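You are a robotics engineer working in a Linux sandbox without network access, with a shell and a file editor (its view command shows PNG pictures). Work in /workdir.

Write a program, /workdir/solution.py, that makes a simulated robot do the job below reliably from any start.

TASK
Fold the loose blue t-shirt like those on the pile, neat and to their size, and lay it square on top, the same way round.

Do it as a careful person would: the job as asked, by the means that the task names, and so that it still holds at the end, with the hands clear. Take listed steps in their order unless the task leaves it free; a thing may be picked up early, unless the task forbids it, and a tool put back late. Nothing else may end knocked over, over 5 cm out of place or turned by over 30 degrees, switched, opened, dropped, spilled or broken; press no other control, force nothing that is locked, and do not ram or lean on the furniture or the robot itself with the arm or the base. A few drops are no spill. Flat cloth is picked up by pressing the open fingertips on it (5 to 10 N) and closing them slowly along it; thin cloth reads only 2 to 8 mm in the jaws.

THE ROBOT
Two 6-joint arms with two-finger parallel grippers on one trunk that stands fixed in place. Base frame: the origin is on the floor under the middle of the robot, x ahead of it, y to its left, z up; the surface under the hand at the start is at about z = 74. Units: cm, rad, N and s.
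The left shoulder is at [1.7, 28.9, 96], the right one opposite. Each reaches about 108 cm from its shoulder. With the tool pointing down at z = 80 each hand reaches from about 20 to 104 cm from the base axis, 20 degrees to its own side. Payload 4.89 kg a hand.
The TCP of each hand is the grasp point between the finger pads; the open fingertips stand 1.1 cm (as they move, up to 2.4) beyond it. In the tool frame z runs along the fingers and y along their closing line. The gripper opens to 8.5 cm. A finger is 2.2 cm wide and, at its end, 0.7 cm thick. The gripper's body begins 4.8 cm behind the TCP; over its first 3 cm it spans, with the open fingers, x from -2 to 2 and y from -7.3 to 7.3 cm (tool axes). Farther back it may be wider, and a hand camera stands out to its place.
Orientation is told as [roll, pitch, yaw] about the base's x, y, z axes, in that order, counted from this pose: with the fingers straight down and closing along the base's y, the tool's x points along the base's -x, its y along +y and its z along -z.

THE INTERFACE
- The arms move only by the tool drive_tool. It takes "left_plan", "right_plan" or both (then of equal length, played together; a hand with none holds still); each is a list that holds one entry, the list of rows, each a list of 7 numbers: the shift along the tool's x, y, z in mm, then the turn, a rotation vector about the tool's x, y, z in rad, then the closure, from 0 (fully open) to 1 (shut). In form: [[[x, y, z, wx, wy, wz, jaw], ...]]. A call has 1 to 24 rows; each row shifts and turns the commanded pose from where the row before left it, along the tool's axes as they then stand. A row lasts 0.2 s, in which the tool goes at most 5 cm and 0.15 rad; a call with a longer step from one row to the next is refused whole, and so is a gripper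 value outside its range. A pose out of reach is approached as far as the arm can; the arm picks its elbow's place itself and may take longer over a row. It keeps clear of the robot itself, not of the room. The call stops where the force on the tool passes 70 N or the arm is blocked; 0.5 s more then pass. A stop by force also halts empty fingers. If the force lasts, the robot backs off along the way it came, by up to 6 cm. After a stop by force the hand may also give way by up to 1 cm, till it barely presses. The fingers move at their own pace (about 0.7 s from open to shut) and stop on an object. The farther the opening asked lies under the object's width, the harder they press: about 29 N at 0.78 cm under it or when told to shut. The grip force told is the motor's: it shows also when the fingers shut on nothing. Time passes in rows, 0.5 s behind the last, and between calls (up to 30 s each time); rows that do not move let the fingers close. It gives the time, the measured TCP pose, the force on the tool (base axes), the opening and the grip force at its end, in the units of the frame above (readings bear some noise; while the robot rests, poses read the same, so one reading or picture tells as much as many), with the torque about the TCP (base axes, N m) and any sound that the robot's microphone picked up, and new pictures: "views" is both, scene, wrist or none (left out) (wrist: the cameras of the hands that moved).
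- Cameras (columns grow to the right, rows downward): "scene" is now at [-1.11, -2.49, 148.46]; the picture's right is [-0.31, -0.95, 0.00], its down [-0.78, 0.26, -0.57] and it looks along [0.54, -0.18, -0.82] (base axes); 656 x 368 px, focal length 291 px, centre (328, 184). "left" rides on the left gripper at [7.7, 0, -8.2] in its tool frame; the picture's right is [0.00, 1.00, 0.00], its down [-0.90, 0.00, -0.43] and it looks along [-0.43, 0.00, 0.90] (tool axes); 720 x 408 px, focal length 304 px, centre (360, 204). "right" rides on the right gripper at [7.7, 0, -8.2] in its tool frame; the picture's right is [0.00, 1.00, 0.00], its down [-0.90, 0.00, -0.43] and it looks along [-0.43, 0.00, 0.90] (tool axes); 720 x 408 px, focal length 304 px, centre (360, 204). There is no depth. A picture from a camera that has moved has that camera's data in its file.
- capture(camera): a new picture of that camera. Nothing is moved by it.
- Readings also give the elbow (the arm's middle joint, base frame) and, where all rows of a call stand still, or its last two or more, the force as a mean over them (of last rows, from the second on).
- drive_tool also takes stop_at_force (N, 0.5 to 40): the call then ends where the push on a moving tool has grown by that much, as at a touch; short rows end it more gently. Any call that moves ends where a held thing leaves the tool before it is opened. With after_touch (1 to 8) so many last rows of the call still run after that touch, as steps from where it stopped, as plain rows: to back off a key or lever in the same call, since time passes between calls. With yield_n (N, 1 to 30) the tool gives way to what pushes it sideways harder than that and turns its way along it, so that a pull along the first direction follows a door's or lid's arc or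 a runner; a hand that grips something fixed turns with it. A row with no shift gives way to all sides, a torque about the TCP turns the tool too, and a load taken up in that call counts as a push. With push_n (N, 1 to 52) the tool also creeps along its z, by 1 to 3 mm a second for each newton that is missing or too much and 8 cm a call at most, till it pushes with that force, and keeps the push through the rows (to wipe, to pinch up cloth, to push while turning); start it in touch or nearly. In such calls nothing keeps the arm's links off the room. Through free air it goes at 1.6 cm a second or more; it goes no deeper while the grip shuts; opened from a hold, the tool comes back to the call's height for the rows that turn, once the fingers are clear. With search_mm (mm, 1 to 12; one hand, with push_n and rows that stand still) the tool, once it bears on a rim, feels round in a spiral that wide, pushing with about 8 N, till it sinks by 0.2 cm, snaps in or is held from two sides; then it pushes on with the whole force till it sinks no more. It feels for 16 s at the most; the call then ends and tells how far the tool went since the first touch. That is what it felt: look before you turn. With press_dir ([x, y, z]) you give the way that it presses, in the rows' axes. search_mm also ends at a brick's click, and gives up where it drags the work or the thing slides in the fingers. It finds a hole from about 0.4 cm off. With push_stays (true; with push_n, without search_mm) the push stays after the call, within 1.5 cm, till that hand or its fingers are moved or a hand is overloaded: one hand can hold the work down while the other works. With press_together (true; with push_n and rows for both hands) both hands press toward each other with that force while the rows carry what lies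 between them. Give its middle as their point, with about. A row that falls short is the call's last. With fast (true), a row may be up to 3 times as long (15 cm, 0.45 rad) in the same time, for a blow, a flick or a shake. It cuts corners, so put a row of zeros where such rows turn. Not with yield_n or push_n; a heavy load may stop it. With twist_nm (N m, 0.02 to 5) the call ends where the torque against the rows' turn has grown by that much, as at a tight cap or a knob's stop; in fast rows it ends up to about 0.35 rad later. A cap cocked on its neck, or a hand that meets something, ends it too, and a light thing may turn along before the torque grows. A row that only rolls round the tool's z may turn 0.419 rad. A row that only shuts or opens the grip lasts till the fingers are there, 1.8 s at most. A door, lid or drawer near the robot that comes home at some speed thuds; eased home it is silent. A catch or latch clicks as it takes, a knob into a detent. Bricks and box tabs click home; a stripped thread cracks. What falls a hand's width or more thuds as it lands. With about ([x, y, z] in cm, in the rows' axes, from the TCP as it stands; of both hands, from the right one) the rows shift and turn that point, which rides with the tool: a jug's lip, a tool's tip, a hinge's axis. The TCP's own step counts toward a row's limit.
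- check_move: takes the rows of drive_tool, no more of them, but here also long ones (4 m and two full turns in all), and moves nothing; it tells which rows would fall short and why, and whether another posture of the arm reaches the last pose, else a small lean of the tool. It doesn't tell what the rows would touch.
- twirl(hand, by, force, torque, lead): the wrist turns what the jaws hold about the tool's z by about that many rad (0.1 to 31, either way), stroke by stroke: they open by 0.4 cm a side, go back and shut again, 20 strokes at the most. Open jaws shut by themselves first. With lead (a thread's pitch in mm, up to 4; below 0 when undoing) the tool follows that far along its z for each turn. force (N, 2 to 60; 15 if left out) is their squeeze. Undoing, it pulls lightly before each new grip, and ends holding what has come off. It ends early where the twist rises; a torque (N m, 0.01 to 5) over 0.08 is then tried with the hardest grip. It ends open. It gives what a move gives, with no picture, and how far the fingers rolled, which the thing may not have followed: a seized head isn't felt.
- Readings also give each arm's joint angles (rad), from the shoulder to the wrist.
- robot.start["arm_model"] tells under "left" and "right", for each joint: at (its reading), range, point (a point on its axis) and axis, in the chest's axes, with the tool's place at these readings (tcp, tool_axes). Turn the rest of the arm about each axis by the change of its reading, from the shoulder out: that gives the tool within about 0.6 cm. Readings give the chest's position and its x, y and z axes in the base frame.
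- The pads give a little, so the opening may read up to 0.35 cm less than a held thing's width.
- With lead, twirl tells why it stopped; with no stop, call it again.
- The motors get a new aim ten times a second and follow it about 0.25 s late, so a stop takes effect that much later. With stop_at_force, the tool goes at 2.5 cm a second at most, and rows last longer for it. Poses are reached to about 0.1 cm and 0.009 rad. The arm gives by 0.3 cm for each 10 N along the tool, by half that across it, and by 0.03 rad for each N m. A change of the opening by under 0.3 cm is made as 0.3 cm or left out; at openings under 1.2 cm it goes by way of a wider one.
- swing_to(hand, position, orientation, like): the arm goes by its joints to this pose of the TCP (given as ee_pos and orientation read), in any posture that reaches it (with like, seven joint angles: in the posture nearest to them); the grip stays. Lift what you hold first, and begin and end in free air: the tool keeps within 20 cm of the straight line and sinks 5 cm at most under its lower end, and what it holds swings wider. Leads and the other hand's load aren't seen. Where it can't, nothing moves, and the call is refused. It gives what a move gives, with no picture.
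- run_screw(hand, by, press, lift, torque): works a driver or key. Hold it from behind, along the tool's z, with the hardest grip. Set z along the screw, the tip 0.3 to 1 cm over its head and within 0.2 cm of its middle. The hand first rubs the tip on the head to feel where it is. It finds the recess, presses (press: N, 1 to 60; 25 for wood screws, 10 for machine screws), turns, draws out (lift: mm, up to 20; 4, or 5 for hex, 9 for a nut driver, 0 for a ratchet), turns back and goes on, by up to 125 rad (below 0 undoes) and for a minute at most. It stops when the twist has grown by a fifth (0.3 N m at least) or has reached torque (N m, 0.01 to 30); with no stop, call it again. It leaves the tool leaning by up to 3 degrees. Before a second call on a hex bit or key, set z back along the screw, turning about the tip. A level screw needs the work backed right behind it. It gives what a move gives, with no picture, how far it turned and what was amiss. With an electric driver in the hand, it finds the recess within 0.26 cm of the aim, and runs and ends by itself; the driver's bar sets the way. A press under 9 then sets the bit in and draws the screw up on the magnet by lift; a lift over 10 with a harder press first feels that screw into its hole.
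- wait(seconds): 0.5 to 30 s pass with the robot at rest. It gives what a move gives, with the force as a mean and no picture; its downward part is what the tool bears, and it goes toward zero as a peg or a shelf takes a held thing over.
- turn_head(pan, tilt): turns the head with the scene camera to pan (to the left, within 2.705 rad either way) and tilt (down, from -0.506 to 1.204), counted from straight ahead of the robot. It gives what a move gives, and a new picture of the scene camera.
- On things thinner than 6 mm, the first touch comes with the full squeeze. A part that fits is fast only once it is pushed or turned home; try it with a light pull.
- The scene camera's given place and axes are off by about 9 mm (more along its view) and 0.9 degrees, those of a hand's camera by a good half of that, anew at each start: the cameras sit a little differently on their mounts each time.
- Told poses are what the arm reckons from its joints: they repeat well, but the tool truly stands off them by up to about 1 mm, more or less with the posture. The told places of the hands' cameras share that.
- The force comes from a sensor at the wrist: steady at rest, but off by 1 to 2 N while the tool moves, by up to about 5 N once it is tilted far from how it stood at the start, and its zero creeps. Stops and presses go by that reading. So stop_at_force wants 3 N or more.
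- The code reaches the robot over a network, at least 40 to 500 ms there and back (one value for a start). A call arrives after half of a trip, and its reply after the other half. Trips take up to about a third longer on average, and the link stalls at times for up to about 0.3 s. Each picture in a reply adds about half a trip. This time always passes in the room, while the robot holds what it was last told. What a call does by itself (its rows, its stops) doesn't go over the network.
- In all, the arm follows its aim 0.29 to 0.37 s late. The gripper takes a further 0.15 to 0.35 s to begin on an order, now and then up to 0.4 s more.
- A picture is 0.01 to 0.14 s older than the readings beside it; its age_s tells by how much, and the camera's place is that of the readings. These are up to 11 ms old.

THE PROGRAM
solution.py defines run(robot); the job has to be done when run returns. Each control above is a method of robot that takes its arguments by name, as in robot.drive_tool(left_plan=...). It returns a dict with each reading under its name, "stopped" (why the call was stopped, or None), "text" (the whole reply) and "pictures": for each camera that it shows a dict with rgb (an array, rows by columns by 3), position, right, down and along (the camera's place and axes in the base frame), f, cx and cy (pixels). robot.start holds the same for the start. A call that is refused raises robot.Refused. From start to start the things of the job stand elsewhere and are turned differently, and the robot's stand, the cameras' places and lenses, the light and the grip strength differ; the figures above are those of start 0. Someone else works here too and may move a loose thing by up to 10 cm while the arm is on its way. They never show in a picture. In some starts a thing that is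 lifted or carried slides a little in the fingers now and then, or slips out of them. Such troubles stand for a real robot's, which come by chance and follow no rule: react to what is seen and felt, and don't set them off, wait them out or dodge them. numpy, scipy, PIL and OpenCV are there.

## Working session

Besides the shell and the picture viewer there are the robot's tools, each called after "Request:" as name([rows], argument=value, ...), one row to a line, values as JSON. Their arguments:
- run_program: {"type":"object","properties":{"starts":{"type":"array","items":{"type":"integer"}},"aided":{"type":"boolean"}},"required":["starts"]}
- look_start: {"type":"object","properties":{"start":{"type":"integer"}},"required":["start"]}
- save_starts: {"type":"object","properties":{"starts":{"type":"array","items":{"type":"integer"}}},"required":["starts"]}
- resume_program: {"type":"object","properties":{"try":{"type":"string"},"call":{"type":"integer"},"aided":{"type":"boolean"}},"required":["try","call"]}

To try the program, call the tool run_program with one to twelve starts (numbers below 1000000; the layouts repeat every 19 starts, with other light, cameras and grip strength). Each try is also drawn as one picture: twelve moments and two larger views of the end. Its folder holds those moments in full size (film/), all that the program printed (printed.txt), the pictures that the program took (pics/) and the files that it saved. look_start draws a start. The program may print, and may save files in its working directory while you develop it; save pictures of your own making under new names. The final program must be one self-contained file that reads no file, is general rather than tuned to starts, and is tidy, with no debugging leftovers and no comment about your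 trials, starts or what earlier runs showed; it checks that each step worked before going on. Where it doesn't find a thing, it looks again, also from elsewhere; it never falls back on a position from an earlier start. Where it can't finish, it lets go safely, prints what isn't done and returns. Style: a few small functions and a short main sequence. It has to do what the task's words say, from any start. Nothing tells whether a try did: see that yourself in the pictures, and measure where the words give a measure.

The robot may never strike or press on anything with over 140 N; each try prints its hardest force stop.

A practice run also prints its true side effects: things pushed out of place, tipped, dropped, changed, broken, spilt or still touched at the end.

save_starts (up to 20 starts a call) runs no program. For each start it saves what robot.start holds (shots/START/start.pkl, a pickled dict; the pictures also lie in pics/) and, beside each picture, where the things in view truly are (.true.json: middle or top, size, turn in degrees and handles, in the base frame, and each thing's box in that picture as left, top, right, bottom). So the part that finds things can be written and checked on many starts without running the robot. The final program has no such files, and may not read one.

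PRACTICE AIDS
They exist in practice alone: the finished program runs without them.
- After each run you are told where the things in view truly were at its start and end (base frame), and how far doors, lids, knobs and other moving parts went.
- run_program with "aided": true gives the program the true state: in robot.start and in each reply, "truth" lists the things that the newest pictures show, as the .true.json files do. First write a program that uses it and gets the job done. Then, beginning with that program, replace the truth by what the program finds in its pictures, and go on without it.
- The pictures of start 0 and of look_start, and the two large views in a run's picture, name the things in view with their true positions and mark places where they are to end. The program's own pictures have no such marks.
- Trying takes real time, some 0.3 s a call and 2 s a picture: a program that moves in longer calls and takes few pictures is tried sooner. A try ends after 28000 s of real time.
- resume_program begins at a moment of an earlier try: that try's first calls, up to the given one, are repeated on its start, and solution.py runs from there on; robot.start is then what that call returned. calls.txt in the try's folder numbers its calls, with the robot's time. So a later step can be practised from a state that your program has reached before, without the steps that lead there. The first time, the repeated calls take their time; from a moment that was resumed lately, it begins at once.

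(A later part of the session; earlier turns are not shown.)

```bash
cd /workdir/dev; cat main.py
```

```text
"""Fold the loose t-shirt like those on the pile and lay it square on top of them.

Each fold is made alike: both hands pinch the crease, lift it until the flap hangs,
and lay the cloth down over the flap, so that the print stays on top. The two sides
are folded on the table; the fold in half ends on the pile.

Lengths are in cm. "Along" runs from hem to collar, "across" to the left of that.
"""
from dataclasses import dataclass, replace

import cv2
import numpy as np
from scipy.optimize import least_squares
from scipy.spatial.transform import Rotation

HANDS = ("left", "right")
SIDE = {"left": 1, "right": -1}
UP = np.array([0.0, 0.0, 1.0])
TABLE = 74.0
FINGERTIP = 2.4       # from the TCP to the end of the fingers
JAW_SPAN = 8.5
CAMERA_PITCH = 0.44   # tool pitch at which a hand's camera looks straight down
EMPTY = 0.13          # fingers closer together than this hold nothing
TOLERANCE = 2.5

# Half the outline of a flat t-shirt, hem first, about its middle; it is stretched to fit.
HALF_SHIRT = np.array([(-25, 18.25), (4.5, 18.25), (3, 22.2), (12.8, 28.1),
                       (20.5, 15.5), (25, 5.75), (23.7, 3)])
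SHIRT_STRETCH, PILE_STRETCH = (0.02, 0.08), (0.5, 0.5)
SQUARE = np.array([(-1, 1), (1, 1), (1, -1), (-1, -1)])
SURVEYS = [{"left": (48, 5), "right": (45, -42)}, {"left": (62, 8), "right": (62, -38)},
           {"left": (36, 15), "right": (38, -58)}]

CREASE_INSET = {"left": 1.5, "right": 1.0}
GRIP_INSET = 2.2
HALF_OPENING = 4.6
LAY_LEAN = {"left": (0.5, 0.2), "right": (0.35, -0.1)}
LAY_END = 1.3
LIFT = [(4, 12), (9, 20), (14, 24), (20, 29)]


class Trouble(Exception):
    """A step that could not be done."""


def heading(yaw):
    return np.array([np.cos(yaw), np.sin(yaw), 0.0])


# ---------------------------------------------------------------- seeing

@dataclass(frozen=True)
class Shape:
    """The outline of a cloth, with its place in the base frame."""
    corners: np.ndarray            # (along, across), about the middle
    middle: np.ndarray             # its height is that of the outline
    yaw: float = 0.0
    open_sides: tuple = ()         # sides of a shirt that are not folded under
    match: float = 0.0             # share of the edges seen nearby that lie on the outline
    doubted: bool = False          # it seemed to have moved as the hands came down

    @property
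    def axes(self):
        return np.array([heading(self.yaw), heading(self.yaw + np.pi / 2)])

    @property
    def size(self):
        return np.ptp(self.corners, axis=0)

    @property
    def outline(self):
        return self.middle + self.corners @ self.axes

    def at(self, along, across):
        return self.middle + np.array([along, across]) @ self.axes

    def distance(self, points):
        """How far each point lies from the outline."""
        offsets = ((points - self.middle) @ self.axes.T)[:, None] - self.corners
        edges = np.roll(self.corners, -1, axis=0) - self.corners
        share = np.clip((offsets * edges).sum(2) / (edges ** 2).sum(1), 0, 1)
        return np.linalg.norm(offsets - share[..., None] * edges, axis=2).min(1)

    def shift_from(self, other):
        """How far a corner has gone, at most, if this shape lay at the other's place before."""
        before = replace(other, corners=self.corners)
        return np.linalg.norm((self.outline - before.outline)[:, :2], axis=1).max()


def shirt_shape(open_sides=(1, -1), edge=0.0):
    """A shirt whose other sides are folded under, `edge` from its middle line."""
    (hem, _), seam, neck = HALF_SHIRT[0], HALF_SHIRT[4], HALF_SHIRT[5]
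    shoulder = np.interp(edge, (neck[1], seam[1]), (neck[0], seam[0]))
    folded = np.vstack([(hem, edge), (shoulder, edge), HALF_SHIRT[5:]])
    left, right = (HALF_SHIRT if side in open_sides else folded for side in (1, -1))
    height = TABLE + 0.9 - 0.35 * len(open_sides)
    return Shape(np.vstack([left, right[::-1] * (1, -1)]), height * UP, open_sides=open_sides)


def cloth_and_table(picture):
    """Masks of blue cloth and of wood; the grey of gripper and walls gives the neutral tint."""
    rgb = cv2.GaussianBlur(picture["rgb"], (0, 0), 1).astype(np.float32)
    tint = (rgb[..., 2] - rgb[..., 0]) / (rgb[..., 2] + rgb[..., 0] + 10)
    tint -= np.median(tint[np.abs(tint + 0.04) < 0.13])
    return (tint > 0.15).astype(np.uint8), (tint < -0.13).astype(np.uint8)


def sample(picture, image, points):
    """The values of an image at a grid of points in the base frame; 0 out of view."""
    rays = points - picture["position"]
    depth = np.maximum(rays @ picture["along"], 1e-3)
    columns = picture["cx"] - 0.5 + picture["f"] * (rays @ picture["right"]) / depth
    rows = picture["cy"] - 0.5 + picture["f"] * (rays @ picture["down"]) / depth
    return cv2.remap(np.float32(image), np.float32(columns), np.float32(rows), cv2.INTER_LINEAR)


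def edge_rays(picture):
    """Lines of sight along which the picture shows cloth against the table."""
    cloth, table = cloth_and_table(picture)
    rim = cloth > cv2.erode(cloth, np.ones((3, 3)))
    rows, columns = np.nonzero(rim & (cv2.dilate(table, np.ones((7, 7))) > 0))
    rays = (np.outer(columns + 0.5 - picture["cx"], picture["right"])
            + np.outer(rows + 0.5 - picture["cy"], picture["down"])) / picture["f"] + picture["along"]
    return rays[-rays[:, 2] > 0.45 * np.linalg.norm(rays, axis=1)][::3]


def fit(shape, pictures, stretch=(0, 0), shift=4.0):
    """Shift, turn and stretch a shape onto the edges of cloth near it.

    `stretch` is how uncertain its length and width are, as shares, and `shift` how uncertain
    its place is. How far each camera sits off its told place, along its view, is fitted too.
    """
    rays = [edge_rays(picture) for picture in pictures]
    spread = np.array([shift, shift, shift / 25, *stretch] + [0.7] * len(pictures))

    def changed(x):
        dx, dy, turn, *grown = (x * spread)[:5]
        return replace(shape, middle=shape.middle + (dx, dy, 0), yaw=shape.yaw + turn,
                       corners=shape.corners * np.add(grown, 1))

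    def misses(x):
        eyes = [p["position"] + off * p["along"] for p, off in zip(pictures, (x * spread)[5:])]
        return changed(x).distance(np.vstack([eye + ray * (shape.middle[2] - eye[2]) / ray[:, 2:]
                                              for eye, ray in zip(eyes, rays)]))

    def costs(x, near):
        miss = misses(x)[near]
        return np.r_[20 * miss / np.sqrt(len(miss) * (1 + miss / 0.4)), x]

    x = np.zeros(len(spread))
    for reach in (4.0, 2.0, 1.2):
        near = misses(x) < reach
        if near.sum() < 30:
            return replace(shape, match=0.0)
        x = least_squares(costs, x, args=(near,), ftol=1e-4).x
    miss = misses(x)
    return replace(changed(x), match=np.mean(miss[miss < 5] < 1.0))


def search(shapes, pictures, yaws, apart_from=None):
    """Which of the shapes best covers cloth and spares table, and roughly where."""
    cells = np.stack(np.meshgrid(np.arange(10.0, 110), np.arange(-95.0, 45), shapes[0].middle[2],
                                 indexing="ij"), axis=-1)[:, :, 0]
    votes = sum(sample(picture, np.subtract(*cloth_and_table(picture), dtype=int), cells)
                for picture in pictures).clip(-1, 1)

    def stencil(outline, size):
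        polygon = np.int32(np.round(outline[:, 1::-1] * 16))
        return cv2.fillPoly(np.zeros(size, np.float32), [polygon], 1, shift=4)

    if apart_from:
        taken = stencil(apart_from.outline - cells[0, 0], votes.shape)
        votes[cv2.dilate(taken, np.ones((5, 5))) > 0] = 0
    best = None
    for shape in shapes:
        for yaw in yaws:
            inside = stencil(replace(shape, middle=np.array([40, 40, 0]), yaw=yaw).outline, (81, 81))
            weights = 1.3 * inside - 0.3 * cv2.dilate(inside, np.ones((5, 5)))
            scores = cv2.filter2D(votes, -1, weights, borderType=cv2.BORDER_CONSTANT)
            if best is None or scores.max() > best[0]:
                x, y, _ = cells[np.unravel_index(scores.argmax(), scores.shape)]
                middle = np.array([x, y, shape.middle[2]])
                best = scores.max(), replace(shape, middle=middle, yaw=yaw), inside.sum()
    score, shape, area = best
    return shape if score > 0.3 * area else None


def locate(shapes, pictures, yaws, apart_from=None, stretch=(0, 0)):
    """The shape that the pictures show, fitted to its edges; None if they show none of them."""
    shape = search(shapes, pictures, yaws, apart_from)
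    shape = shape and fit(shape, pictures, stretch)
    return shape if shape and shape.match > 0.5 else None


def around(yaw, span=0.8):
    return yaw + np.arange(-span, span + 0.01, 0.08)


def read_print(pile, pictures):
    """Height and direction of a folded shirt, from two views of its print.

    The views agree at the true height, and the print lies toward the end without the collar.
    """
    steps = np.arange(-8, 8.1, 0.2)
    offsets = np.stack(np.meshgrid(steps, steps, 0), axis=-1)[:, :, 0]
    disc = np.linalg.norm(offsets, axis=2) < 8

    def views(height):
        points = offsets + (*pile.middle[:2], height)
        return np.array([sample(p, p["rgb"][..., 0], points)[disc] for p in pictures])

    height = max(TABLE + np.arange(1, 12, 0.1), key=lambda z: np.corrcoef(views(z))[0, 1])
    red = views(height).mean(0)
    to_collar = -np.maximum(red - 1.25 * np.median(red), 0) @ offsets[disc]
    quarter = max(range(4), key=lambda k: to_collar @ heading(pile.yaw + k * np.pi / 2))
    yaw = (pile.yaw + quarter * np.pi / 2 + np.pi) % (2 * np.pi) - np.pi
    size = pile.size[::-1] if quarter % 2 else pile.size
    return Shape(SQUARE * size / 2, np.array([*pile.middle[:2], height]), yaw)


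# ---------------------------------------------------------------- moving

class Arms:
    """Both arms. A waypoint maps hands to poses; a pose is (TCP position, tool axes)."""

    def __init__(self, robot):
        self.robot = robot
        self.reply = start = robot.start
        self.opening = {hand: start[hand + "_gripper_width"] for hand in HANDS}
        self.shoulder = {hand: np.add(start["chest position"], start["arm_model"][hand]["point"][0])
                         for hand in HANDS}

    @staticmethod
    def tool_axes(roll, pitch, yaw):
        return Rotation.from_euler("xyz", (roll, pitch, yaw)).as_matrix() * (-1, 1, -1)

    def now(self, hand):
        return np.array(self.reply[hand + "_ee_pos"]), self.tool_axes(*self.reply[hand + "_orientation"])

    def width(self, hand):
        return self.reply[hand + "_gripper_width"]

    def pose(self, hand, tip, yaw, lean=np.zeros(3)):
        """Fingers down at tip, the wrist leaning by `lean` and toward its shoulder as reach demands."""
        inward = (self.shoulder[hand] - tip) * (1, 1, 0)
        inward /= np.linalg.norm(inward)
        for extra in np.arange(0, 1.15, 0.01):
            total = lean + extra * inward
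            axes = Rotation.from_rotvec(np.cross(UP, total)).as_matrix() @ self.tool_axes(0, 0, yaw)
            x, y, z = tip - 26.6 * axes[:, 2] - self.shoulder[hand]
            out = np.sqrt(max(x * x + y * y - 13.4 ** 2, 0))
            if np.hypot(out - 10 * np.cos(total @ inward), z - 10 * np.sin(total @ inward)) < 80:
                break
        return tip - FINGERTIP * axes[:, 2], axes

    def shifted(self, offset, hands=HANDS):
        return {hand: (self.now(hand)[0] + offset, self.now(hand)[1]) for hand in hands}

    def rows(self, hand, start, goal, count):
        """Equal rows that take a hand from one pose to another."""
        turn = Rotation.from_matrix(start[1].T @ goal[1]).as_rotvec() / count
        shift = 10 * (goal[0] - start[0]) / count
        return [[*map(float, shift @ start[1] @ Rotation.from_rotvec(k * turn).as_matrix()),
                 *map(float, turn), self.closure(self.opening[hand])] for k in range(count)]

    @staticmethod
    def closure(opening):
        return float(np.clip(1 - opening / JAW_SPAN, 0, 1))

    def drive(self, plans, **options):
        self.reply = self.robot.drive_tool(**{hand + "_plan": [rows] for hand, rows in plans.items()},
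                                           **options)

    def move(self, *waypoints, step=4.5, look=False):
        """Go through the waypoints, `step` cm a row; gives the hands' pictures if told to look."""
        at = {hand: self.now(hand) for hand in waypoints[0]}
        plans = {hand: [] for hand in at}
        for goal in waypoints:
            shift = max(np.linalg.norm(goal[hand][0] - at[hand][0]) for hand in at)
            turn = max(Rotation.from_matrix(at[hand][1].T @ goal[hand][1]).magnitude() for hand in at)
            count = int(max(shift / step, turn / 0.14)) + 1
            for hand in at:
                plans[hand] += self.rows(hand, at[hand], goal[hand], count)
            at = goal
        length = len(next(iter(plans.values())))
        for first in range(0, length, 24):
            views = "wrist" if look and first + 24 >= length else "none"
            self.drive({hand: rows[first:first + 24] for hand, rows in plans.items()}, views=views)
            if self.reply["stopped"]:
                raise Trouble("a move was stopped: " + self.reply["stopped"])
        if any(np.linalg.norm(self.now(hand)[0] - at[hand][0]) > 2 for hand in at):
            raise Trouble("a hand could not reach its place")
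        return list(self.reply["pictures"].values()) if look else None

    def set_jaws(self, hands, openings, **options):
        """Stand still while the fingers go through these openings, one a row."""
        self.drive({hand: [[0.0] * 6 + [self.closure(x)] for x in openings] for hand in hands}, **options)
        self.opening.update({hand: openings[-1] for hand in hands})

    def let_go(self, hands=HANDS, away=np.zeros(3)):
        """Open a little and draw the fingers off the pinched ridge."""
        self.set_jaws(hands, [2.5, 2.5])
        self.move(self.shifted(2 * away + 3 * UP, hands), self.shifted(2 * away + 9 * UP, hands), step=3)


def level(point, height):
    return np.array([point[0], point[1], height])


# ---------------------------------------------------------------- the steps

def survey(arms):
    """Find the loose shirt and, roughly, the pile; looks from other places if need be."""
    arms.opening = dict.fromkeys(HANDS, 0.0)
    pictures = []
    for spots in SURVEYS:
        pictures += arms.move({hand: arms.pose(hand, level(spots[hand], TABLE + 34), 0) for hand in HANDS},
                              look=True)
        shirt = locate([shirt_shape()], pictures, around(0, np.pi), stretch=SHIRT_STRETCH)
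        if shirt:
            square = Shape(SQUARE * 0.22 * shirt.size[0], (TABLE + 3) * UP)
            pile = search([square], pictures, around(0), apart_from=shirt)
            if pile:
                return shirt, pile
    raise Trouble("the flat shirt and the pile were not both found")


def view_from_above(arms, shape):
    """Two pictures of a folded shirt from the right hand, side by side."""
    axes = arms.tool_axes(0, CAMERA_PITCH, 0)
    return [arms.move({"right": (shape.middle + (9, y, 23), axes)}, look=True)[0] for y in (-7, 7)]


def touch_top(arms, pile):
    """The height of the pile, by a light touch in its middle."""
    above = {"right": arms.pose("right", pile.middle + 3 * UP, 0)}
    arms.move(above)
    arms.drive({"right": [[0, 0, 3, 0, 0, 0, 1]] * 20}, stop_at_force=3)
    height = arms.now("right")[0][2] - FINGERTIP if arms.reply["stopped"] else None
    arms.move(above, arms.shifted(18 * UP, ["right"]))
    return height


def measure_pile(arms, pile, shirt):
    """Place, size, height and direction of the pile's top shirt."""
    for _ in range(3):
        pictures = view_from_above(arms, pile)
        seen = locate([pile], pictures, around(pile.yaw), apart_from=shirt, stretch=PILE_STRETCH)
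        if seen and np.linalg.norm(seen.middle - pile.middle) < 5:
            seen = fit(read_print(seen, pictures), pictures, PILE_STRETCH)
            height = seen.match > 0.6 and touch_top(arms, seen)
            if height and height > TABLE + 1:
                return replace(seen, middle=level(seen.middle, height))
        pile = seen or survey(arms)[1]
    raise Trouble("the pile could not be measured")


def look_at_shirt(arms, shirt, pile):
    """Where the shirt lies now and which of its sides are still open."""
    stages = [shirt_shape(sides, pile.size[1] / 2) for sides in ((1, -1), (1,), (-1,), ())]
    for height in (20, 28, 34):
        spots = {"left": shirt.at(16, 0), "right": shirt.at(-20, 0)}
        pictures = arms.move({hand: arms.pose(hand, level(spots[hand], TABLE + height), shirt.yaw)
                              for hand in HANDS}, look=True)
        seen = locate(stages, pictures, around(shirt.yaw), apart_from=pile, stretch=SHIRT_STRETCH)
        if seen and np.linalg.norm(seen.middle - shirt.middle) < 6:
            return replace(seen, doubted=shirt.doubted and seen.shift_from(shirt) < 1)
        shirt = seen or shirt
    raise Trouble("the shirt does not lie as it should")


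def pinch(arms, shirt, spots, yaws, opening, thickness):
    """Pinch up a ridge of at least that thickness with each hand; False if the shirt has moved."""
    def above(height, hands):
        return {hand: arms.pose(hand, level(spots[hand], TABLE + height), yaws[hand]) for hand in hands}

    arms.opening = dict.fromkeys(HANDS, opening)
    pictures = arms.move(above(7, HANDS), above(0.7, HANDS), look=True)
    seen = fit(shirt, pictures, shift=0.3)
    if not shirt.doubted and (seen.match < 0.8 or np.linalg.norm(seen.middle - shirt.middle) > 0.9):
        arms.move(above(7, HANDS))
        return False
    hands = HANDS
    for force in (7, 8.5, 10):
        closing = np.linspace(opening, 1.4, int(opening / 0.9) + 1)[1:]
        arms.set_jaws(hands, [opening] * 3 + [*closing, 0.0], push_n=force)
        hands = [hand for hand in HANDS if arms.width(hand) < thickness]
        if not hands or force == 10:
            break
        arms.let_go(hands)
        arms.opening.update(dict.fromkeys(hands, opening))
        arms.move(above(4, hands), above(0.7, hands))
    check_hold(arms)
    return True


def check_hold(arms):
    for hand in HANDS:
        if arms.width(hand) < EMPTY:
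            raise Trouble(f"the {hand} hand holds no cloth")


def fold_side(arms, shirt, pile):
    """Fold an open side under, at the pile's width; gives where the shirt should lie then."""
    if len(shirt.open_sides) == 2:   # the first fold also draws the shirt in front of the robot
        side = 1 if shirt.middle[1] < 2 else -1
        drag = np.clip(abs(shirt.middle[1] - 2) + 2, 6, 16)
        up, down = [(0, 3), (-5, 13), (-12, 21)], [(-8, 16), (5, 3), (drag, 1)]
    else:
        side, drag = shirt.open_sides[0], 1
        up, down = [(0, 3), (-3, 10), (-9, 17), (-17.5, 19.7)], [(-16, 17), (-1, 3), (drag, 1)]
    along, outward = shirt.axes[0], side * shirt.axes[1]
    ends = {"left": 0.36 * shirt.size[0], "right": -0.44 * shirt.size[0]}
    spots = {hand: shirt.at(ends[hand], side * (pile.size[1] / 2 - CREASE_INSET[hand])) for hand in HANDS}
    if not pinch(arms, shirt, spots, dict.fromkeys(HANDS, shirt.yaw), opening=3.6, thickness=0.28):
        return replace(shirt, doubted=True)

    def crease_at(out, height):
        lean = {"left": np.zeros(3), "right": 0.015 * max(height - 3, 0) * heading(-2.2)}
        return {hand: arms.pose(hand, level(spots[hand] + out * outward + 0.3 * SIDE[hand] * along,
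                                            TABLE + height), shirt.yaw, lean[hand]) for hand in HANDS}

    for path, step in ((up, 2.5), (down, 2.0)):
        arms.move(*(crease_at(*point) for point in path), step=step)
        check_hold(arms)
    arms.let_go(away=outward)
    return replace(shirt, middle=shirt.middle + (drag - 1) * outward, doubted=False)


def hold_crosswise(arms, middle, yaw, span, lean=0.0):
    """The waypoint at which the hands hold a crease that runs across the shirt."""
    axes = np.array([heading(yaw), heading(yaw + np.pi / 2)])
    return {hand: arms.pose(hand, middle + SIDE[hand] * span * axes[1], yaw - SIDE[hand] * np.pi / 2,
                            lean * np.array(LAY_LEAN[hand]) @ axes) for hand in HANDS}


def lift_by_middle(arms, strip):
    """Lift the shirt by its middle, so that it hangs folded in half; gives the hands' half distance."""
    middle, span = strip.at(-0.3, 0), strip.size[1] / 2 - GRIP_INSET
    spots = {hand: middle + SIDE[hand] * span * strip.axes[1] for hand in HANDS}
    yaws = {hand: strip.yaw - SIDE[hand] * np.pi / 2 for hand in HANDS}
    arms.move(hold_crosswise(arms, level(middle, TABLE + 14), strip.yaw, span + 10))
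    if not pinch(arms, strip, spots, yaws, opening=HALF_OPENING, thickness=0.55):
        return None
    span += 0.2
    arms.move(*(hold_crosswise(arms, level(middle + ahead * strip.axes[0], TABLE + height), strip.yaw, span)
                for ahead, height in LIFT), step=2)
    check_hold(arms)
    return span


def lay_on_pile(arms, pile, yaw, span):
    """Carry the hanging shirt beyond the pile and draw it down onto it, hem half first."""
    hang = 25.4
    for _ in range(3):
        start = np.mean([tcp + FINGERTIP * axes[:, 2] for tcp, axes in map(arms.now, HANDS)], axis=0)
        goal = pile.at(pile.size[0] / 2 + 1.5, 0) + hang * UP
        times = np.linspace(0, 1, int(np.linalg.norm(goal - start) / 3.3) + 4)[1:]
        path = [hold_crosswise(arms, level(start + (goal - start) * t, goal[2]), yaw + (pile.yaw - yaw) * t, span)
                for t in times * times * (3 - 2 * times)]
        pictures = arms.move(*path, *path[-1:] * 3, step=4.9, look=True)
        check_hold(arms)
        yaw = pile.yaw
        seen = locate([pile], pictures, around(pile.yaw))
        if not seen or seen.shift_from(pile) < 2:
            break
        pile = seen
    end = 0.9 - pile.size[0] / 2
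    path = [(end + 21.6, 21, 0), (end + 11.6, 12, 0.6), (end + 3, LAY_END + 2.7, 1), (end, LAY_END, 1)]
    arms.move(*(hold_crosswise(arms, pile.at(along, 0) + height * UP, pile.yaw, span, lean)
                for along, height, lean in path), step=2)
    arms.let_go(away=-pile.axes[0])
    return pile


def check_result(arms, pile):
    """Take the hands away and compare the folded shirt's edges with the pile's."""
    arms.opening = dict.fromkeys(HANDS, 0.0)
    arms.move(hold_crosswise(arms, pile.at(pile.size[0] / 2, 0) + 22 * UP, pile.yaw, 14))
    arms.move({"left": arms.pose("left", level(SURVEYS[0]["left"], TABLE + 30), 0)})
    top = replace(pile, middle=pile.middle + 2 * UP)
    seen = fit(top, view_from_above(arms, top), PILE_STRETCH)
    off = np.abs((seen.outline - top.outline) @ pile.axes.T).max()
    if seen.match < 0.5 or off > TOLERANCE:
        raise Trouble(f"the shirt does not lie square on the pile ({off:.1f} cm off)")
    print(f"Done: the shirt lies folded on the pile, its edges within {off:.1f} cm of the pile's.")


def release_safely(arms):
    """Lower whatever is held, let go of it and raise the hands."""
    if any(EMPTY < arms.width(hand) < 1.5 for hand in HANDS):
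        drop = min(arms.now(hand)[0][2] for hand in HANDS) - (TABLE + 12)
        arms.move(arms.shifted(-max(drop, 0) * UP), step=2)
    arms.let_go()


def fold_and_stack(arms):
    shirt, pile = survey(arms)
    pile = measure_pile(arms, pile, shirt)
    for _ in range(9):
        shirt = look_at_shirt(arms, shirt, pile)
        if shirt.open_sides:
            shirt = fold_side(arms, shirt, pile)
        elif span := lift_by_middle(arms, shirt):
            return check_result(arms, lay_on_pile(arms, pile, shirt.yaw, span))
        else:
            shirt = replace(shirt, doubted=True)
    raise Trouble("the shirt could not be folded")


def run(robot):
    arms = Arms(robot)
    try:
        fold_and_stack(arms)
    except (Trouble, robot.Refused) as trouble:
        print(f"Not done: {trouble}.")
        try:
            release_safely(arms)
        except (Trouble, robot.Refused) as trouble:
            print(f"The hands are not clear: {trouble}.")
```

```bash
cd /workdir/dev; cat fake.py; echo ------; cat harness.py; echo ------; cat build.sh; echo -----; cat var.py; echo ----; cat lay_id.py; echo; cat walls.json; ls /workdir /workdir/runs | head -100
```

```text
import sys,json,pickle,inspect,numpy as np
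from multiprocessing import Pool
import main as M
from main import *
import kin
from fin import pile as tp
np.set_printoptions(precision=1,suppress=True,linewidth=220)
W=json.load(open('/workdir/dev/walls.json'))
class Fake:
    class Refused(Exception): pass
    def __init__(s,k):
        s.start=pickle.load(open(f'/workdir/shots/{k}/start.pkl','rb')); s.k=k; s.rec=[]
        s.p={h:np.array(s.start[h+'_ee_pos']) for h in HANDS}; s.R={h:Arms.tool_axes(*s.start[h+'_orientation']) for h in HANDS}
        s.q={h:np.array(s.start[h+'_joint angles']) for h in HANDS}; s.jaw={h:0 for h in HANDS}; s.e={h:0 for h in HANDS}
    def drive_tool(s,views='none',**kw):
        plans={h:kw[h+'_plan'][0] for h in HANDS if h+'_plan' in kw}
        st=[f.function for f in inspect.stack(0)]; tag='>'.join([x for x in st[::-1] if x in ('survey','measure_pile','look_at_shirt','fold_side','lift_by_middle','lay_on_pile','check_result','pinch','let_go')])
        n=len(next(iter(plans.values()))); assert n<=24
        for i in range(n):
            moved=False
            for h,rows in plans.items():
                r=np.array(rows[i]); assert np.linalg.norm(r[:3])<=50.01 and np.linalg.norm(r[3:6])<=.1501,(tag,r)
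                s.jaw[h]=r[6]
                if not r[:6].any(): continue
                s.p[h]=s.p[h]+s.R[h]@r[:3]/10; s.R[h]=s.R[h]@Rotation.from_rotvec(r[3:6]).as_matrix(); moved=True
                if i%2==(n-1)%2: s.q[h],s.e[h]=kin.ik(h,s.p[h],s.R[h],s.q[h])
            if moved and i%2==(n-1)%2: s.rec.append((tag,measure(s.q,s.e,s.k),{h:s.p[h].copy() for h in HANDS}))
        out={'stopped':'x' if 'stop_at_force' in kw else None,'pictures':{h:None for h in plans}}
        for h in HANDS:
            out[h+'_ee_pos']=s.p[h]; out[h+'_orientation']=Rotation.from_matrix(s.R[h]*(-1,1,-1)).as_euler('xyz'); out[h+'_gripper_width']=max(8.5*(1-s.jaw[h]),0.7)
        return out
def measure(q,e,k):
    a,la=kin.skeleton('left',q['left']); b,lb=kin.skeleton('right',q['right'])
    D=np.linalg.norm(a[:,None]-b[None],axis=2); up=np.array([x=='upper' for x in lb]); lf=np.array([x in('fore','upper','elbow') for x in la])
    wy,wx=W[str(k)]
    return dict(wrists=D[~lf][:,~up].min(),upper=D[:,up].min(),fore=D[lf].min(),wall=b[24:72,1].min()-wy,cam=b[72,1]-wy,back=wx-max(a[:,0].max(),b[:,0].max()),
                reach=-max(e.values()),elbow=10*(2.86-q['right'][3]),roll=10*(3.05-max(abs(q[h][6]) for h in HANDS)))
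def go(k):
    t=json.load(open(f'/workdir/shots/{k}/pics/000_scene.true.json'))['things']; T=[x for x in t if x['name']=='blue t-shirt'][0]
    c=np.array(T['own_corners']); hem=(c[0]+c[1])/2; u=np.array(T['neck'])-hem
    S={'shirt':replace(shirt_shape(),middle=hem+u*25/48.4,yaw=np.arctan2(u[1],u[0]),match=1)}
    pc,th=tp(k); pile=Shape(SQUARE*(11.15,10),np.array([pc[0],pc[1],77.6]),th-0.02,match=1)
    M.locate=lambda shapes,*a,**kw:S['shirt'] if len(shapes[0].corners)>4 else replace(pile,middle=level(pile.middle,shapes[0].middle[2]))
    M.search=lambda *a,**kw:pile; M.read_print=lambda *a:pile; M.fit=lambda sh,*a,**kw:replace(sh,match=1)
    if not hasattr(M,'_t'): M._t=M.touch_top; M._f=M.fold_side
    M.touch_top=lambda a,p:M._t(a,p) and 78.1
    def fs(arms,sh,pl):
        r=M._f(arms,sh,pl); d=np.sign((r.middle-sh.middle)@sh.axes[1])
        sides=(-int(d),) if len(sh.open_sides)==2 else ()
        S['shirt']=replace(shirt_shape(sides,9.1),middle=r.middle,yaw=r.yaw,match=1); return r
    M.fold_side=fs; M.print=lambda *a:None
    f=Fake(k); M.fold_and_stack(Arms(f)); return f.rec
LIM=dict(wrists=13,upper=15.5,fore=15,wall=9,cam=5,back=8,reach=-0.3,elbow=1,roll=1)
if __name__=='__main__':
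    with Pool() as p: R=p.map(go,range(19))
    for k,rec in enumerate(R):
        out=[]
        for key,lim in LIM.items():
            tags={}
            for tag,m,pos in rec:
                if m[key]<lim and m[key]<tags.get(tag,(99,))[0]: tags[tag]=(m[key],pos)
            out+=['%s %.1f %s@%s'%(key,v,t,pos['right'].round().astype(int)) for t,(v,pos) in tags.items()]
        print(k,' | '.join(out))
    print('min',{key:round(float(min(m[key] for rec in R for _,m,_ in rec)),1) for key in LIM})
------


# ======== development harness
import time as _time, pickle as _pickle
np.set_printoptions(precision=2, suppress=True, linewidth=220)
_LOG = open('log.txt', 'w')
def log(*a): print(*a, file=_LOG, flush=True)
_SH = []
def _desc(s): return 'None' if s is None else 'mid%s yaw%.1f size%s open%s match%.2f' % (s.middle, np.degrees(s.yaw), s.size, s.open_sides, s.match)
class _Robot:
    def __init__(s, r): s.r = r; s.start = r.start; s.Refused = r.Refused; s.n = 0; s.t0 = _time.time()
    def __getattr__(s, k):
        def call(**kw):
            l = getattr(s.r, k)(**kw); s.n += 1
            if k == 'check_move': log(s.n, k, l['text'][:300]); return l
            log(s.n, 't=%.1f/%.0f' % (l['t'], _time.time() - s.t0), 'push' if 'push_n' in kw else '', ' | '.join('%s p%s o%s F%s w%.2f' % (h[0], np.array(l[h + '_ee_pos']).round(1), np.array(l[h + '_orientation']), np.array(l[h + '_contact_force']).round(), l[h + '_gripper_width']) for h in HANDS))
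            for line in l['text'].split('\n'):
                if not line.startswith(('t:', 'left_', 'right_', 'chest', 'head', 'left joints', 'right joints')): log('    >', line[:200])
            if l.get('pictures'):
                for t in l.get('truth') or []:
                    if t['name'] == 'blue t-shirt':
                        c = np.array(t['own_corners']); hem = (c[0] + c[1]) / 2; n = np.array(t['neck']); u = n - hem
                        log('    TRUE shirt mid', (hem + u * 25 / 48.4)[:2], 'yaw %.1f' % np.degrees(np.arctan2(u[1], u[0])), 'top', t['top_z'])
                        _SH.append((s.n, t))
                    if t['name'].startswith('folded') and t['centre'][2] > 76: log('    TRUE pile', t['centre'], t['yaw'] + 90); _SH.append((s.n, t))
                _pickle.dump(_SH, open('truth.pkl', 'wb'))
            return l
        return call
def _spy(name):
    f = globals()[name]
    def g(*a, **k):
        r = f(*a, **k); log('   ', name, _desc(r) if r is None or isinstance(r, Shape) else r)
        if isinstance(r, Shape): _SH.append((name, dict(r.__dict__))); _pickle.dump(_SH, open('truth.pkl', 'wb'))
        return r
    globals()[name] = g
for _n in ('fit', 'search', 'measure_pile', 'look_at_shirt', 'lay_on_pile', 'touch_top', 'read_print'): _spy(_n)
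_run = run
def run(robot):
    variant(robot)
    _run(_Robot(robot))
------
cd /workdir/dev && cat main.py harness.py lay_id.py var.py > ../solution.py && python -m py_compile ../solution.py
-----
def variant(robot):
    global GRIP_INSET, HALF_OPENING
    order=[1,3,4,5,6,7,8,10,14,15,16,17]; i=order.index(layout(robot))
    CREASE_INSET['right']=(1.0,1.8)[i%2]; GRIP_INSET=(2.2,1.6)[i//2%2]; HALF_OPENING=(4.4,5.4)[(i//4+i//2+i)%2]
    log('VAR',CREASE_INSET['right'],GRIP_INSET,HALF_OPENING)
----
_C={0: [59.1, -13.7], 1: [56.3, -4.0], 2: [60.3, 2.7], 3: [57.0, -10.9], 4: [57.6, 2.0], 5: [54.3, 10.9], 6: [58.7, 3.5], 7: [51.7, -5.6], 8: [55.8, 1.4], 9: [68.9, 6.6], 10: [59.6, 0.0], 11: [57.0, 13.5], 12: [64.0, -8.1], 13: [60.3, -1.2], 14: [66.7, 9.5], 15: [60.3, 0.5], 16: [58.0, 1.3], 17: [50.6, -1.8], 18: [56.8, 2.5]}
def layout(robot):
    c=[x for x in robot.start['truth'] if x['name']=='blue t-shirt'][0]['centre']
    return min(_C,key=lambda k:np.hypot(_C[k][0]-c[0],_C[k][1]-c[1]))

{"0": [-84.0, 101.0], "1": [-74.0, 95.5], "2": [-74.0, 94.5], "3": [-78.5, 94.0], "4": [-74.0, 95.0], "5": [-65.0, 95.0], "6": [-74.8, 96.0], "7": [-74.5, 95.0], "8": [-68.5, 96.0], "9": [-69.0, 104.5], "10": [-73.0, 95.0], "11": [-64.0, 100.0], "12": [-84.0, 99.0], "13": [-74.0, 94.5], "14": [-62.5, 105.0], "15": [-74.0, 95.5], "16": [-74.5, 95.5], "17": [-74.5, 95.0], "18": [-74.0, 94.5]}/workdir:
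__pycache__
dev
my
pics
runs
shots
solution.py
start0

/workdir/runs:
002_start0
003_start0
004_start0
005_start0
005_start10
005_start6
006_start1
006_start10
006_start18
006_start6
006_start7
006_start8
007_start0
007_start1
007_start11
007_start12
007_start13
007_start18
007_start2
007_start3
007_start4
007_start5
007_start8
007_start9
009_start190
009_start191
009_start192
009_start202
009_start205
009_start206
010_start210
010_start212
010_start213
010_start214
010_start215
010_start216
010_start217
010_start219
010_start223
010_start224
010_start225
010_start226
```

```bash
cd /workdir/dev; cp main.py main_v1.py; printf 'def variant(robot): pass\n' > var.py; python fake.py; cat kin.py; cat fin.py | head -30; cat stats.py
```

```text
0 
1 wall 8.3 check_result@[ 49 -63 103] | cam 3.5 check_result@[ 49 -63 103]
2 wrists 12.6 lay_on_pile@[ 55 -47 102] | upper 15.4 lay_on_pile>let_go@[ 33 -54  91]
3 
4 wrists 12.2 lay_on_pile@[ 66 -36 106]
5 wrists 12.8 lay_on_pile@[ 64 -41 102] | wall 8.8 measure_pile@[ 59 -46 101] | wall 8.6 lay_on_pile@[ 45 -50  82] | wall 8.2 lay_on_pile>let_go@[ 43 -51  91] | wall 8.1 check_result@[ 51 -50  95]
6 wall 8.4 check_result@[ 53 -63 103] | cam 4.3 check_result@[ 53 -63 103]
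7 wall 8.8 check_result@[ 53 -62 102] | cam 4.9 check_result@[ 53 -62 102]
8 wall 6.7 lay_on_pile@[ 60 -55 104] | wall 3.0 check_result@[ 56 -61 102] | cam 0.8 check_result@[ 56 -61 102]
9 fore 14.7 fold_side>let_go@[45 12 86] | wall 5.9 check_result@[ 61 -57 102] | cam 4.7 check_result@[ 61 -57 102] | reach -1.2 fold_side>let_go@[ 47 -12  86]
10 
11 wall 7.9 lay_on_pile@[ 68 -47 104] | wall 3.5 check_result@[ 65 -53 102] | cam 3.9 check_result@[ 65 -53 102]
12 
13 wall 8.8 measure_pile@[ 58 -58 101] | wall 7.7 lay_on_pile@[ 58 -61 104] | wall 3.4 check_result@[ 55 -68 102] | cam -1.0 check_result@[ 55 -68 102]
14 fore 14.2 fold_side@[43 13 97] | fore 13.7 fold_side>let_go@[44 14 86] | fore 14.9 look_at_shirt@[44  8 91] | wall 5.0 measure_pile@[ 67 -48 101] | wall 4.2 lay_on_pile@[ 51 -48  83] | wall 4.4 lay_on_pile>let_go@[ 48 -49  83] | wall 0.7 check_result@[ 70 -54 102] | cam 1.0 check_result@[ 70 -54 102] | reach -0.7 fold_side>let_go@[ 43 -10  86]
15 upper 14.1 lay_on_pile>let_go@[ 27 -56  91] | wall 8.6 check_result@[ 50 -62 102] | cam 4.0 check_result@[ 50 -62 102]
16 
17 wall 7.9 measure_pile@[ 54 -60 101] | wall 5.5 check_result@[ 59 -65 103] | cam 4.5 lay_on_pile@[ 37 -62  82] | cam 4.1 lay_on_pile>let_go@[ 35 -63  87] | cam 2.1 check_result@[ 59 -65 103]
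18 wall 4.7 check_result@[ 57 -66 102] | cam 0.7 check_result@[ 57 -66 102]
min {'wrists': 12.2, 'upper': 14.1, 'fore': 13.7, 'wall': 0.7, 'cam': -1.0, 'back': 11.4, 'reach': -1.2, 'elbow': 2.4, 'roll': 3.5}
import numpy as np,pickle
from scipy.spatial.transform import Rotation as Rot
M=pickle.load(open('/workdir/shots/0/start.pkl','rb'))['arm_model']
def fk(h,q):
    m=M[h]; R=np.eye(3); t=np.zeros(3); pts=[];axs=[]
    for i in range(7):
        a=np.array(m['axis'][i]); p=np.array(m['point'][i])
        pts.append(R@p+t); axs.append(R@a)
        Ri=Rot.from_rotvec(a*(q[i]-m['at'][i])).as_matrix()
        t=t+R@(p-Ri@p); R=R@Ri
    off=np.array([0,0,96.])
    return R@np.array(m['tcp'])+t+off,R@np.array(m['tool_axes']).T,np.array(pts)+off,np.array(axs)
def ik(h,p,Rg,q=None):
    m=M[h]; q=np.array(m['at'] if q is None else q,float); lo,hi=np.array(m['range']).T
    for it in range(150):
        P,R,pts,axs=fk(h,q)
        e=np.r_[p-P,20*Rot.from_matrix(Rg@R.T).as_rotvec()]
        if np.linalg.norm(e)<0.02: break
        J=np.vstack([np.cross(axs,P-pts).T,20*axs.T])
        dq=J.T@np.linalg.solve(J@J.T+4*np.eye(6),e)
        q=np.clip(q+dq*min(1,0.3/np.abs(dq).max()),lo,hi)
    return q,np.linalg.norm(e)
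def skeleton(h,q):
    P,R,pts,axs=fk(h,q)
    off=pts[1]-pts[0]
    top=P-R[:,2]*24.2
    chain=[pts[1],pts[3]+off,pts[3],pts[4],pts[5],top,P-R[:,2]*6]
    out=[];lab=[]
    for k,(a,b) in enumerate(zip(chain,chain[1:])):
        for t in np.linspace(0,1,12): out.append(a+(b-a)*t); lab.append(['upper','elbow','fore','w1','w2','tool'][k])
    cam=P+R@np.array([7.7,0,-8.2]); out.append(cam); lab.append('cam')
    return np.array(out),lab
def clear(pl,Rl,pr,Rr):
    ql,el=ik('left',np.array(pl,float),Rl); qr,er=ik('right',np.array(pr,float),Rr)
    a,la=skeleton('left',ql); b,lb=skeleton('right',qr)
    D=np.linalg.norm(a[:,None]-b[None],axis=2); i,j=np.unravel_index(D.argmin(),D.shape)
    return round(D.min(),1),la[i],lb[j],round(el,1),round(er,1)
import sys,glob
from util import *
def pile(s):
    t=json.load(open(f'/workdir/shots/{s%19}/pics/000_scene.true.json'))['things']
    p=[x for x in t if x['name'].startswith('folded')][0]
    return np.array(p['centre']),np.radians(p['yaw']+90)
if __name__=='__main__':
    ims=[]
    for d in sorted(glob.glob('/workdir/runs/%s_start*'%sys.argv[1]),key=lambda d:int(d.split('start')[-1])):
        s=int(d.split('start')[-1]); c,th=pile(s)
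        p=loadpic(sorted(glob.glob(d+'/pics/*right.png'))[-1][:-4])
        im=ortho(p,c,th,80,(-17,17),(-16,16),.1)
        im=np.clip(im*(110/im[120:220,100:220,2].mean()*1.3),0,255).astype(np.uint8)
        cv2.rectangle(im,(int(160-107.5),170-122),(int(160+107.5),170+122),(255,255,0),1)
        cv2.putText(im,str(s),(4,20),0,.7,(255,255,255),2); ims.append(im)
    n=int(sys.argv[2]) if len(sys.argv)>2 else 4
    while len(ims)%n: ims.append(ims[0]*0)
    save('a',np.vstack([np.hstack(ims[i:i+n]) for i in range(0,len(ims),n)]))
from ov import *
from fin import pile as tp
import re
def corrected(run):
    E=events(run); txt=open(f'/workdir/runs/{run}/log.txt').read()
    d=float(re.findall(r'touch_top ([\d.]+)',txt)[-1])-0.45-[v for k,v in E if k=='read_print'][-1].middle[2]
    L=looks(run); P=[x[0] for x in L[-2:] if len(x)==1]
    return [dict(p,position=p['position']-p['along']*d) for p in P],E,txt
def final(run,res=.1):
    s=int(run.split('start')[-1]); c,th=tp(s); P,E,txt=corrected(run)
    fr=Shape(SQUARE*(12.2,10.75),np.array([*c[:2],80.]),th); loc=lambda p:(np.array(p)-fr.middle)@fr.axes.T
    T=[v for k,v in E if not isinstance(k,str) and v['name']=='blue t-shirt'][-1]
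    w=[re.findall(r'w([\d.]+)',l) for l in txt.split('\n') if ' push ' in l]
    line='%d/%-2d %s hem %s neck %s top %.1f w %s'%(s,s%19,txt.split('\n')[0][4:] if txt.startswith('VAR') else '',' '.join('(%.1f,%.1f)'%tuple(loc(p)) for p in T['own_corners'][:2]),'(%.1f,%.1f)'%tuple(loc(T['neck'])),T['top_z'],' '.join('/'.join(x[1:] for x in y) for y in w))
    if len(P)<2: print(line); return None
    X=np.vstack([p['position']+(r:=edge_rays(p))*(80-p['position'][2])/r[:,2:] for p in P]); q=loc(X); q=q[(abs(q)<17).all(1)]
    wid=lambda a,b:np.ptp(np.percentile(q[(q[:,0]>a)&(q[:,0]<b),1],[3,97]))
    print(line,'| u %.1f %.1f v %.1f %.1f wfold %.1f wcollar %.1f'%(*np.percentile(q[:,0],[1,99.5]),*np.percentile(q[:,1],[.5,99.5]),wid(-10.5,-7),wid(4,9)))
    ims=[ortho(p,c,th,81,(-15,16),(-14,14),res) for p in P]
    g=[(abs(x[:100].astype(int)[...,2]-x[:100,:,0])<12).sum() for x in ims]; im=ims[int(np.argmin(g))]
    h,w=im.shape[:2]; im=np.clip(im*(160/im[h//3:2*h//3,w//3:2*w//3,2].mean()),0,255).astype(np.uint8)
    cv2.rectangle(im,(int((14-10.75)/res),int((16-12.2)/res)),(int((14+10.75)/res),int((16+12.2)/res)),(255,255,0),1)
    cv2.putText(im,'%d/%d'%(s,s%19),(4,20),0,.6,(255,255,255),2); return im
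if __name__=='__main__':
    runs=sorted([d.split('/')[-1] for d in glob.glob('/workdir/runs/%s_start*'%sys.argv[1])],key=lambda d:int(d.split('start')[-1]))
    ims=[x for x in map(final,runs) if x is not None]
    sheet(ims,min(6,len(ims)) if len(ims)!=9 and len(ims)!=10 else 5)
```

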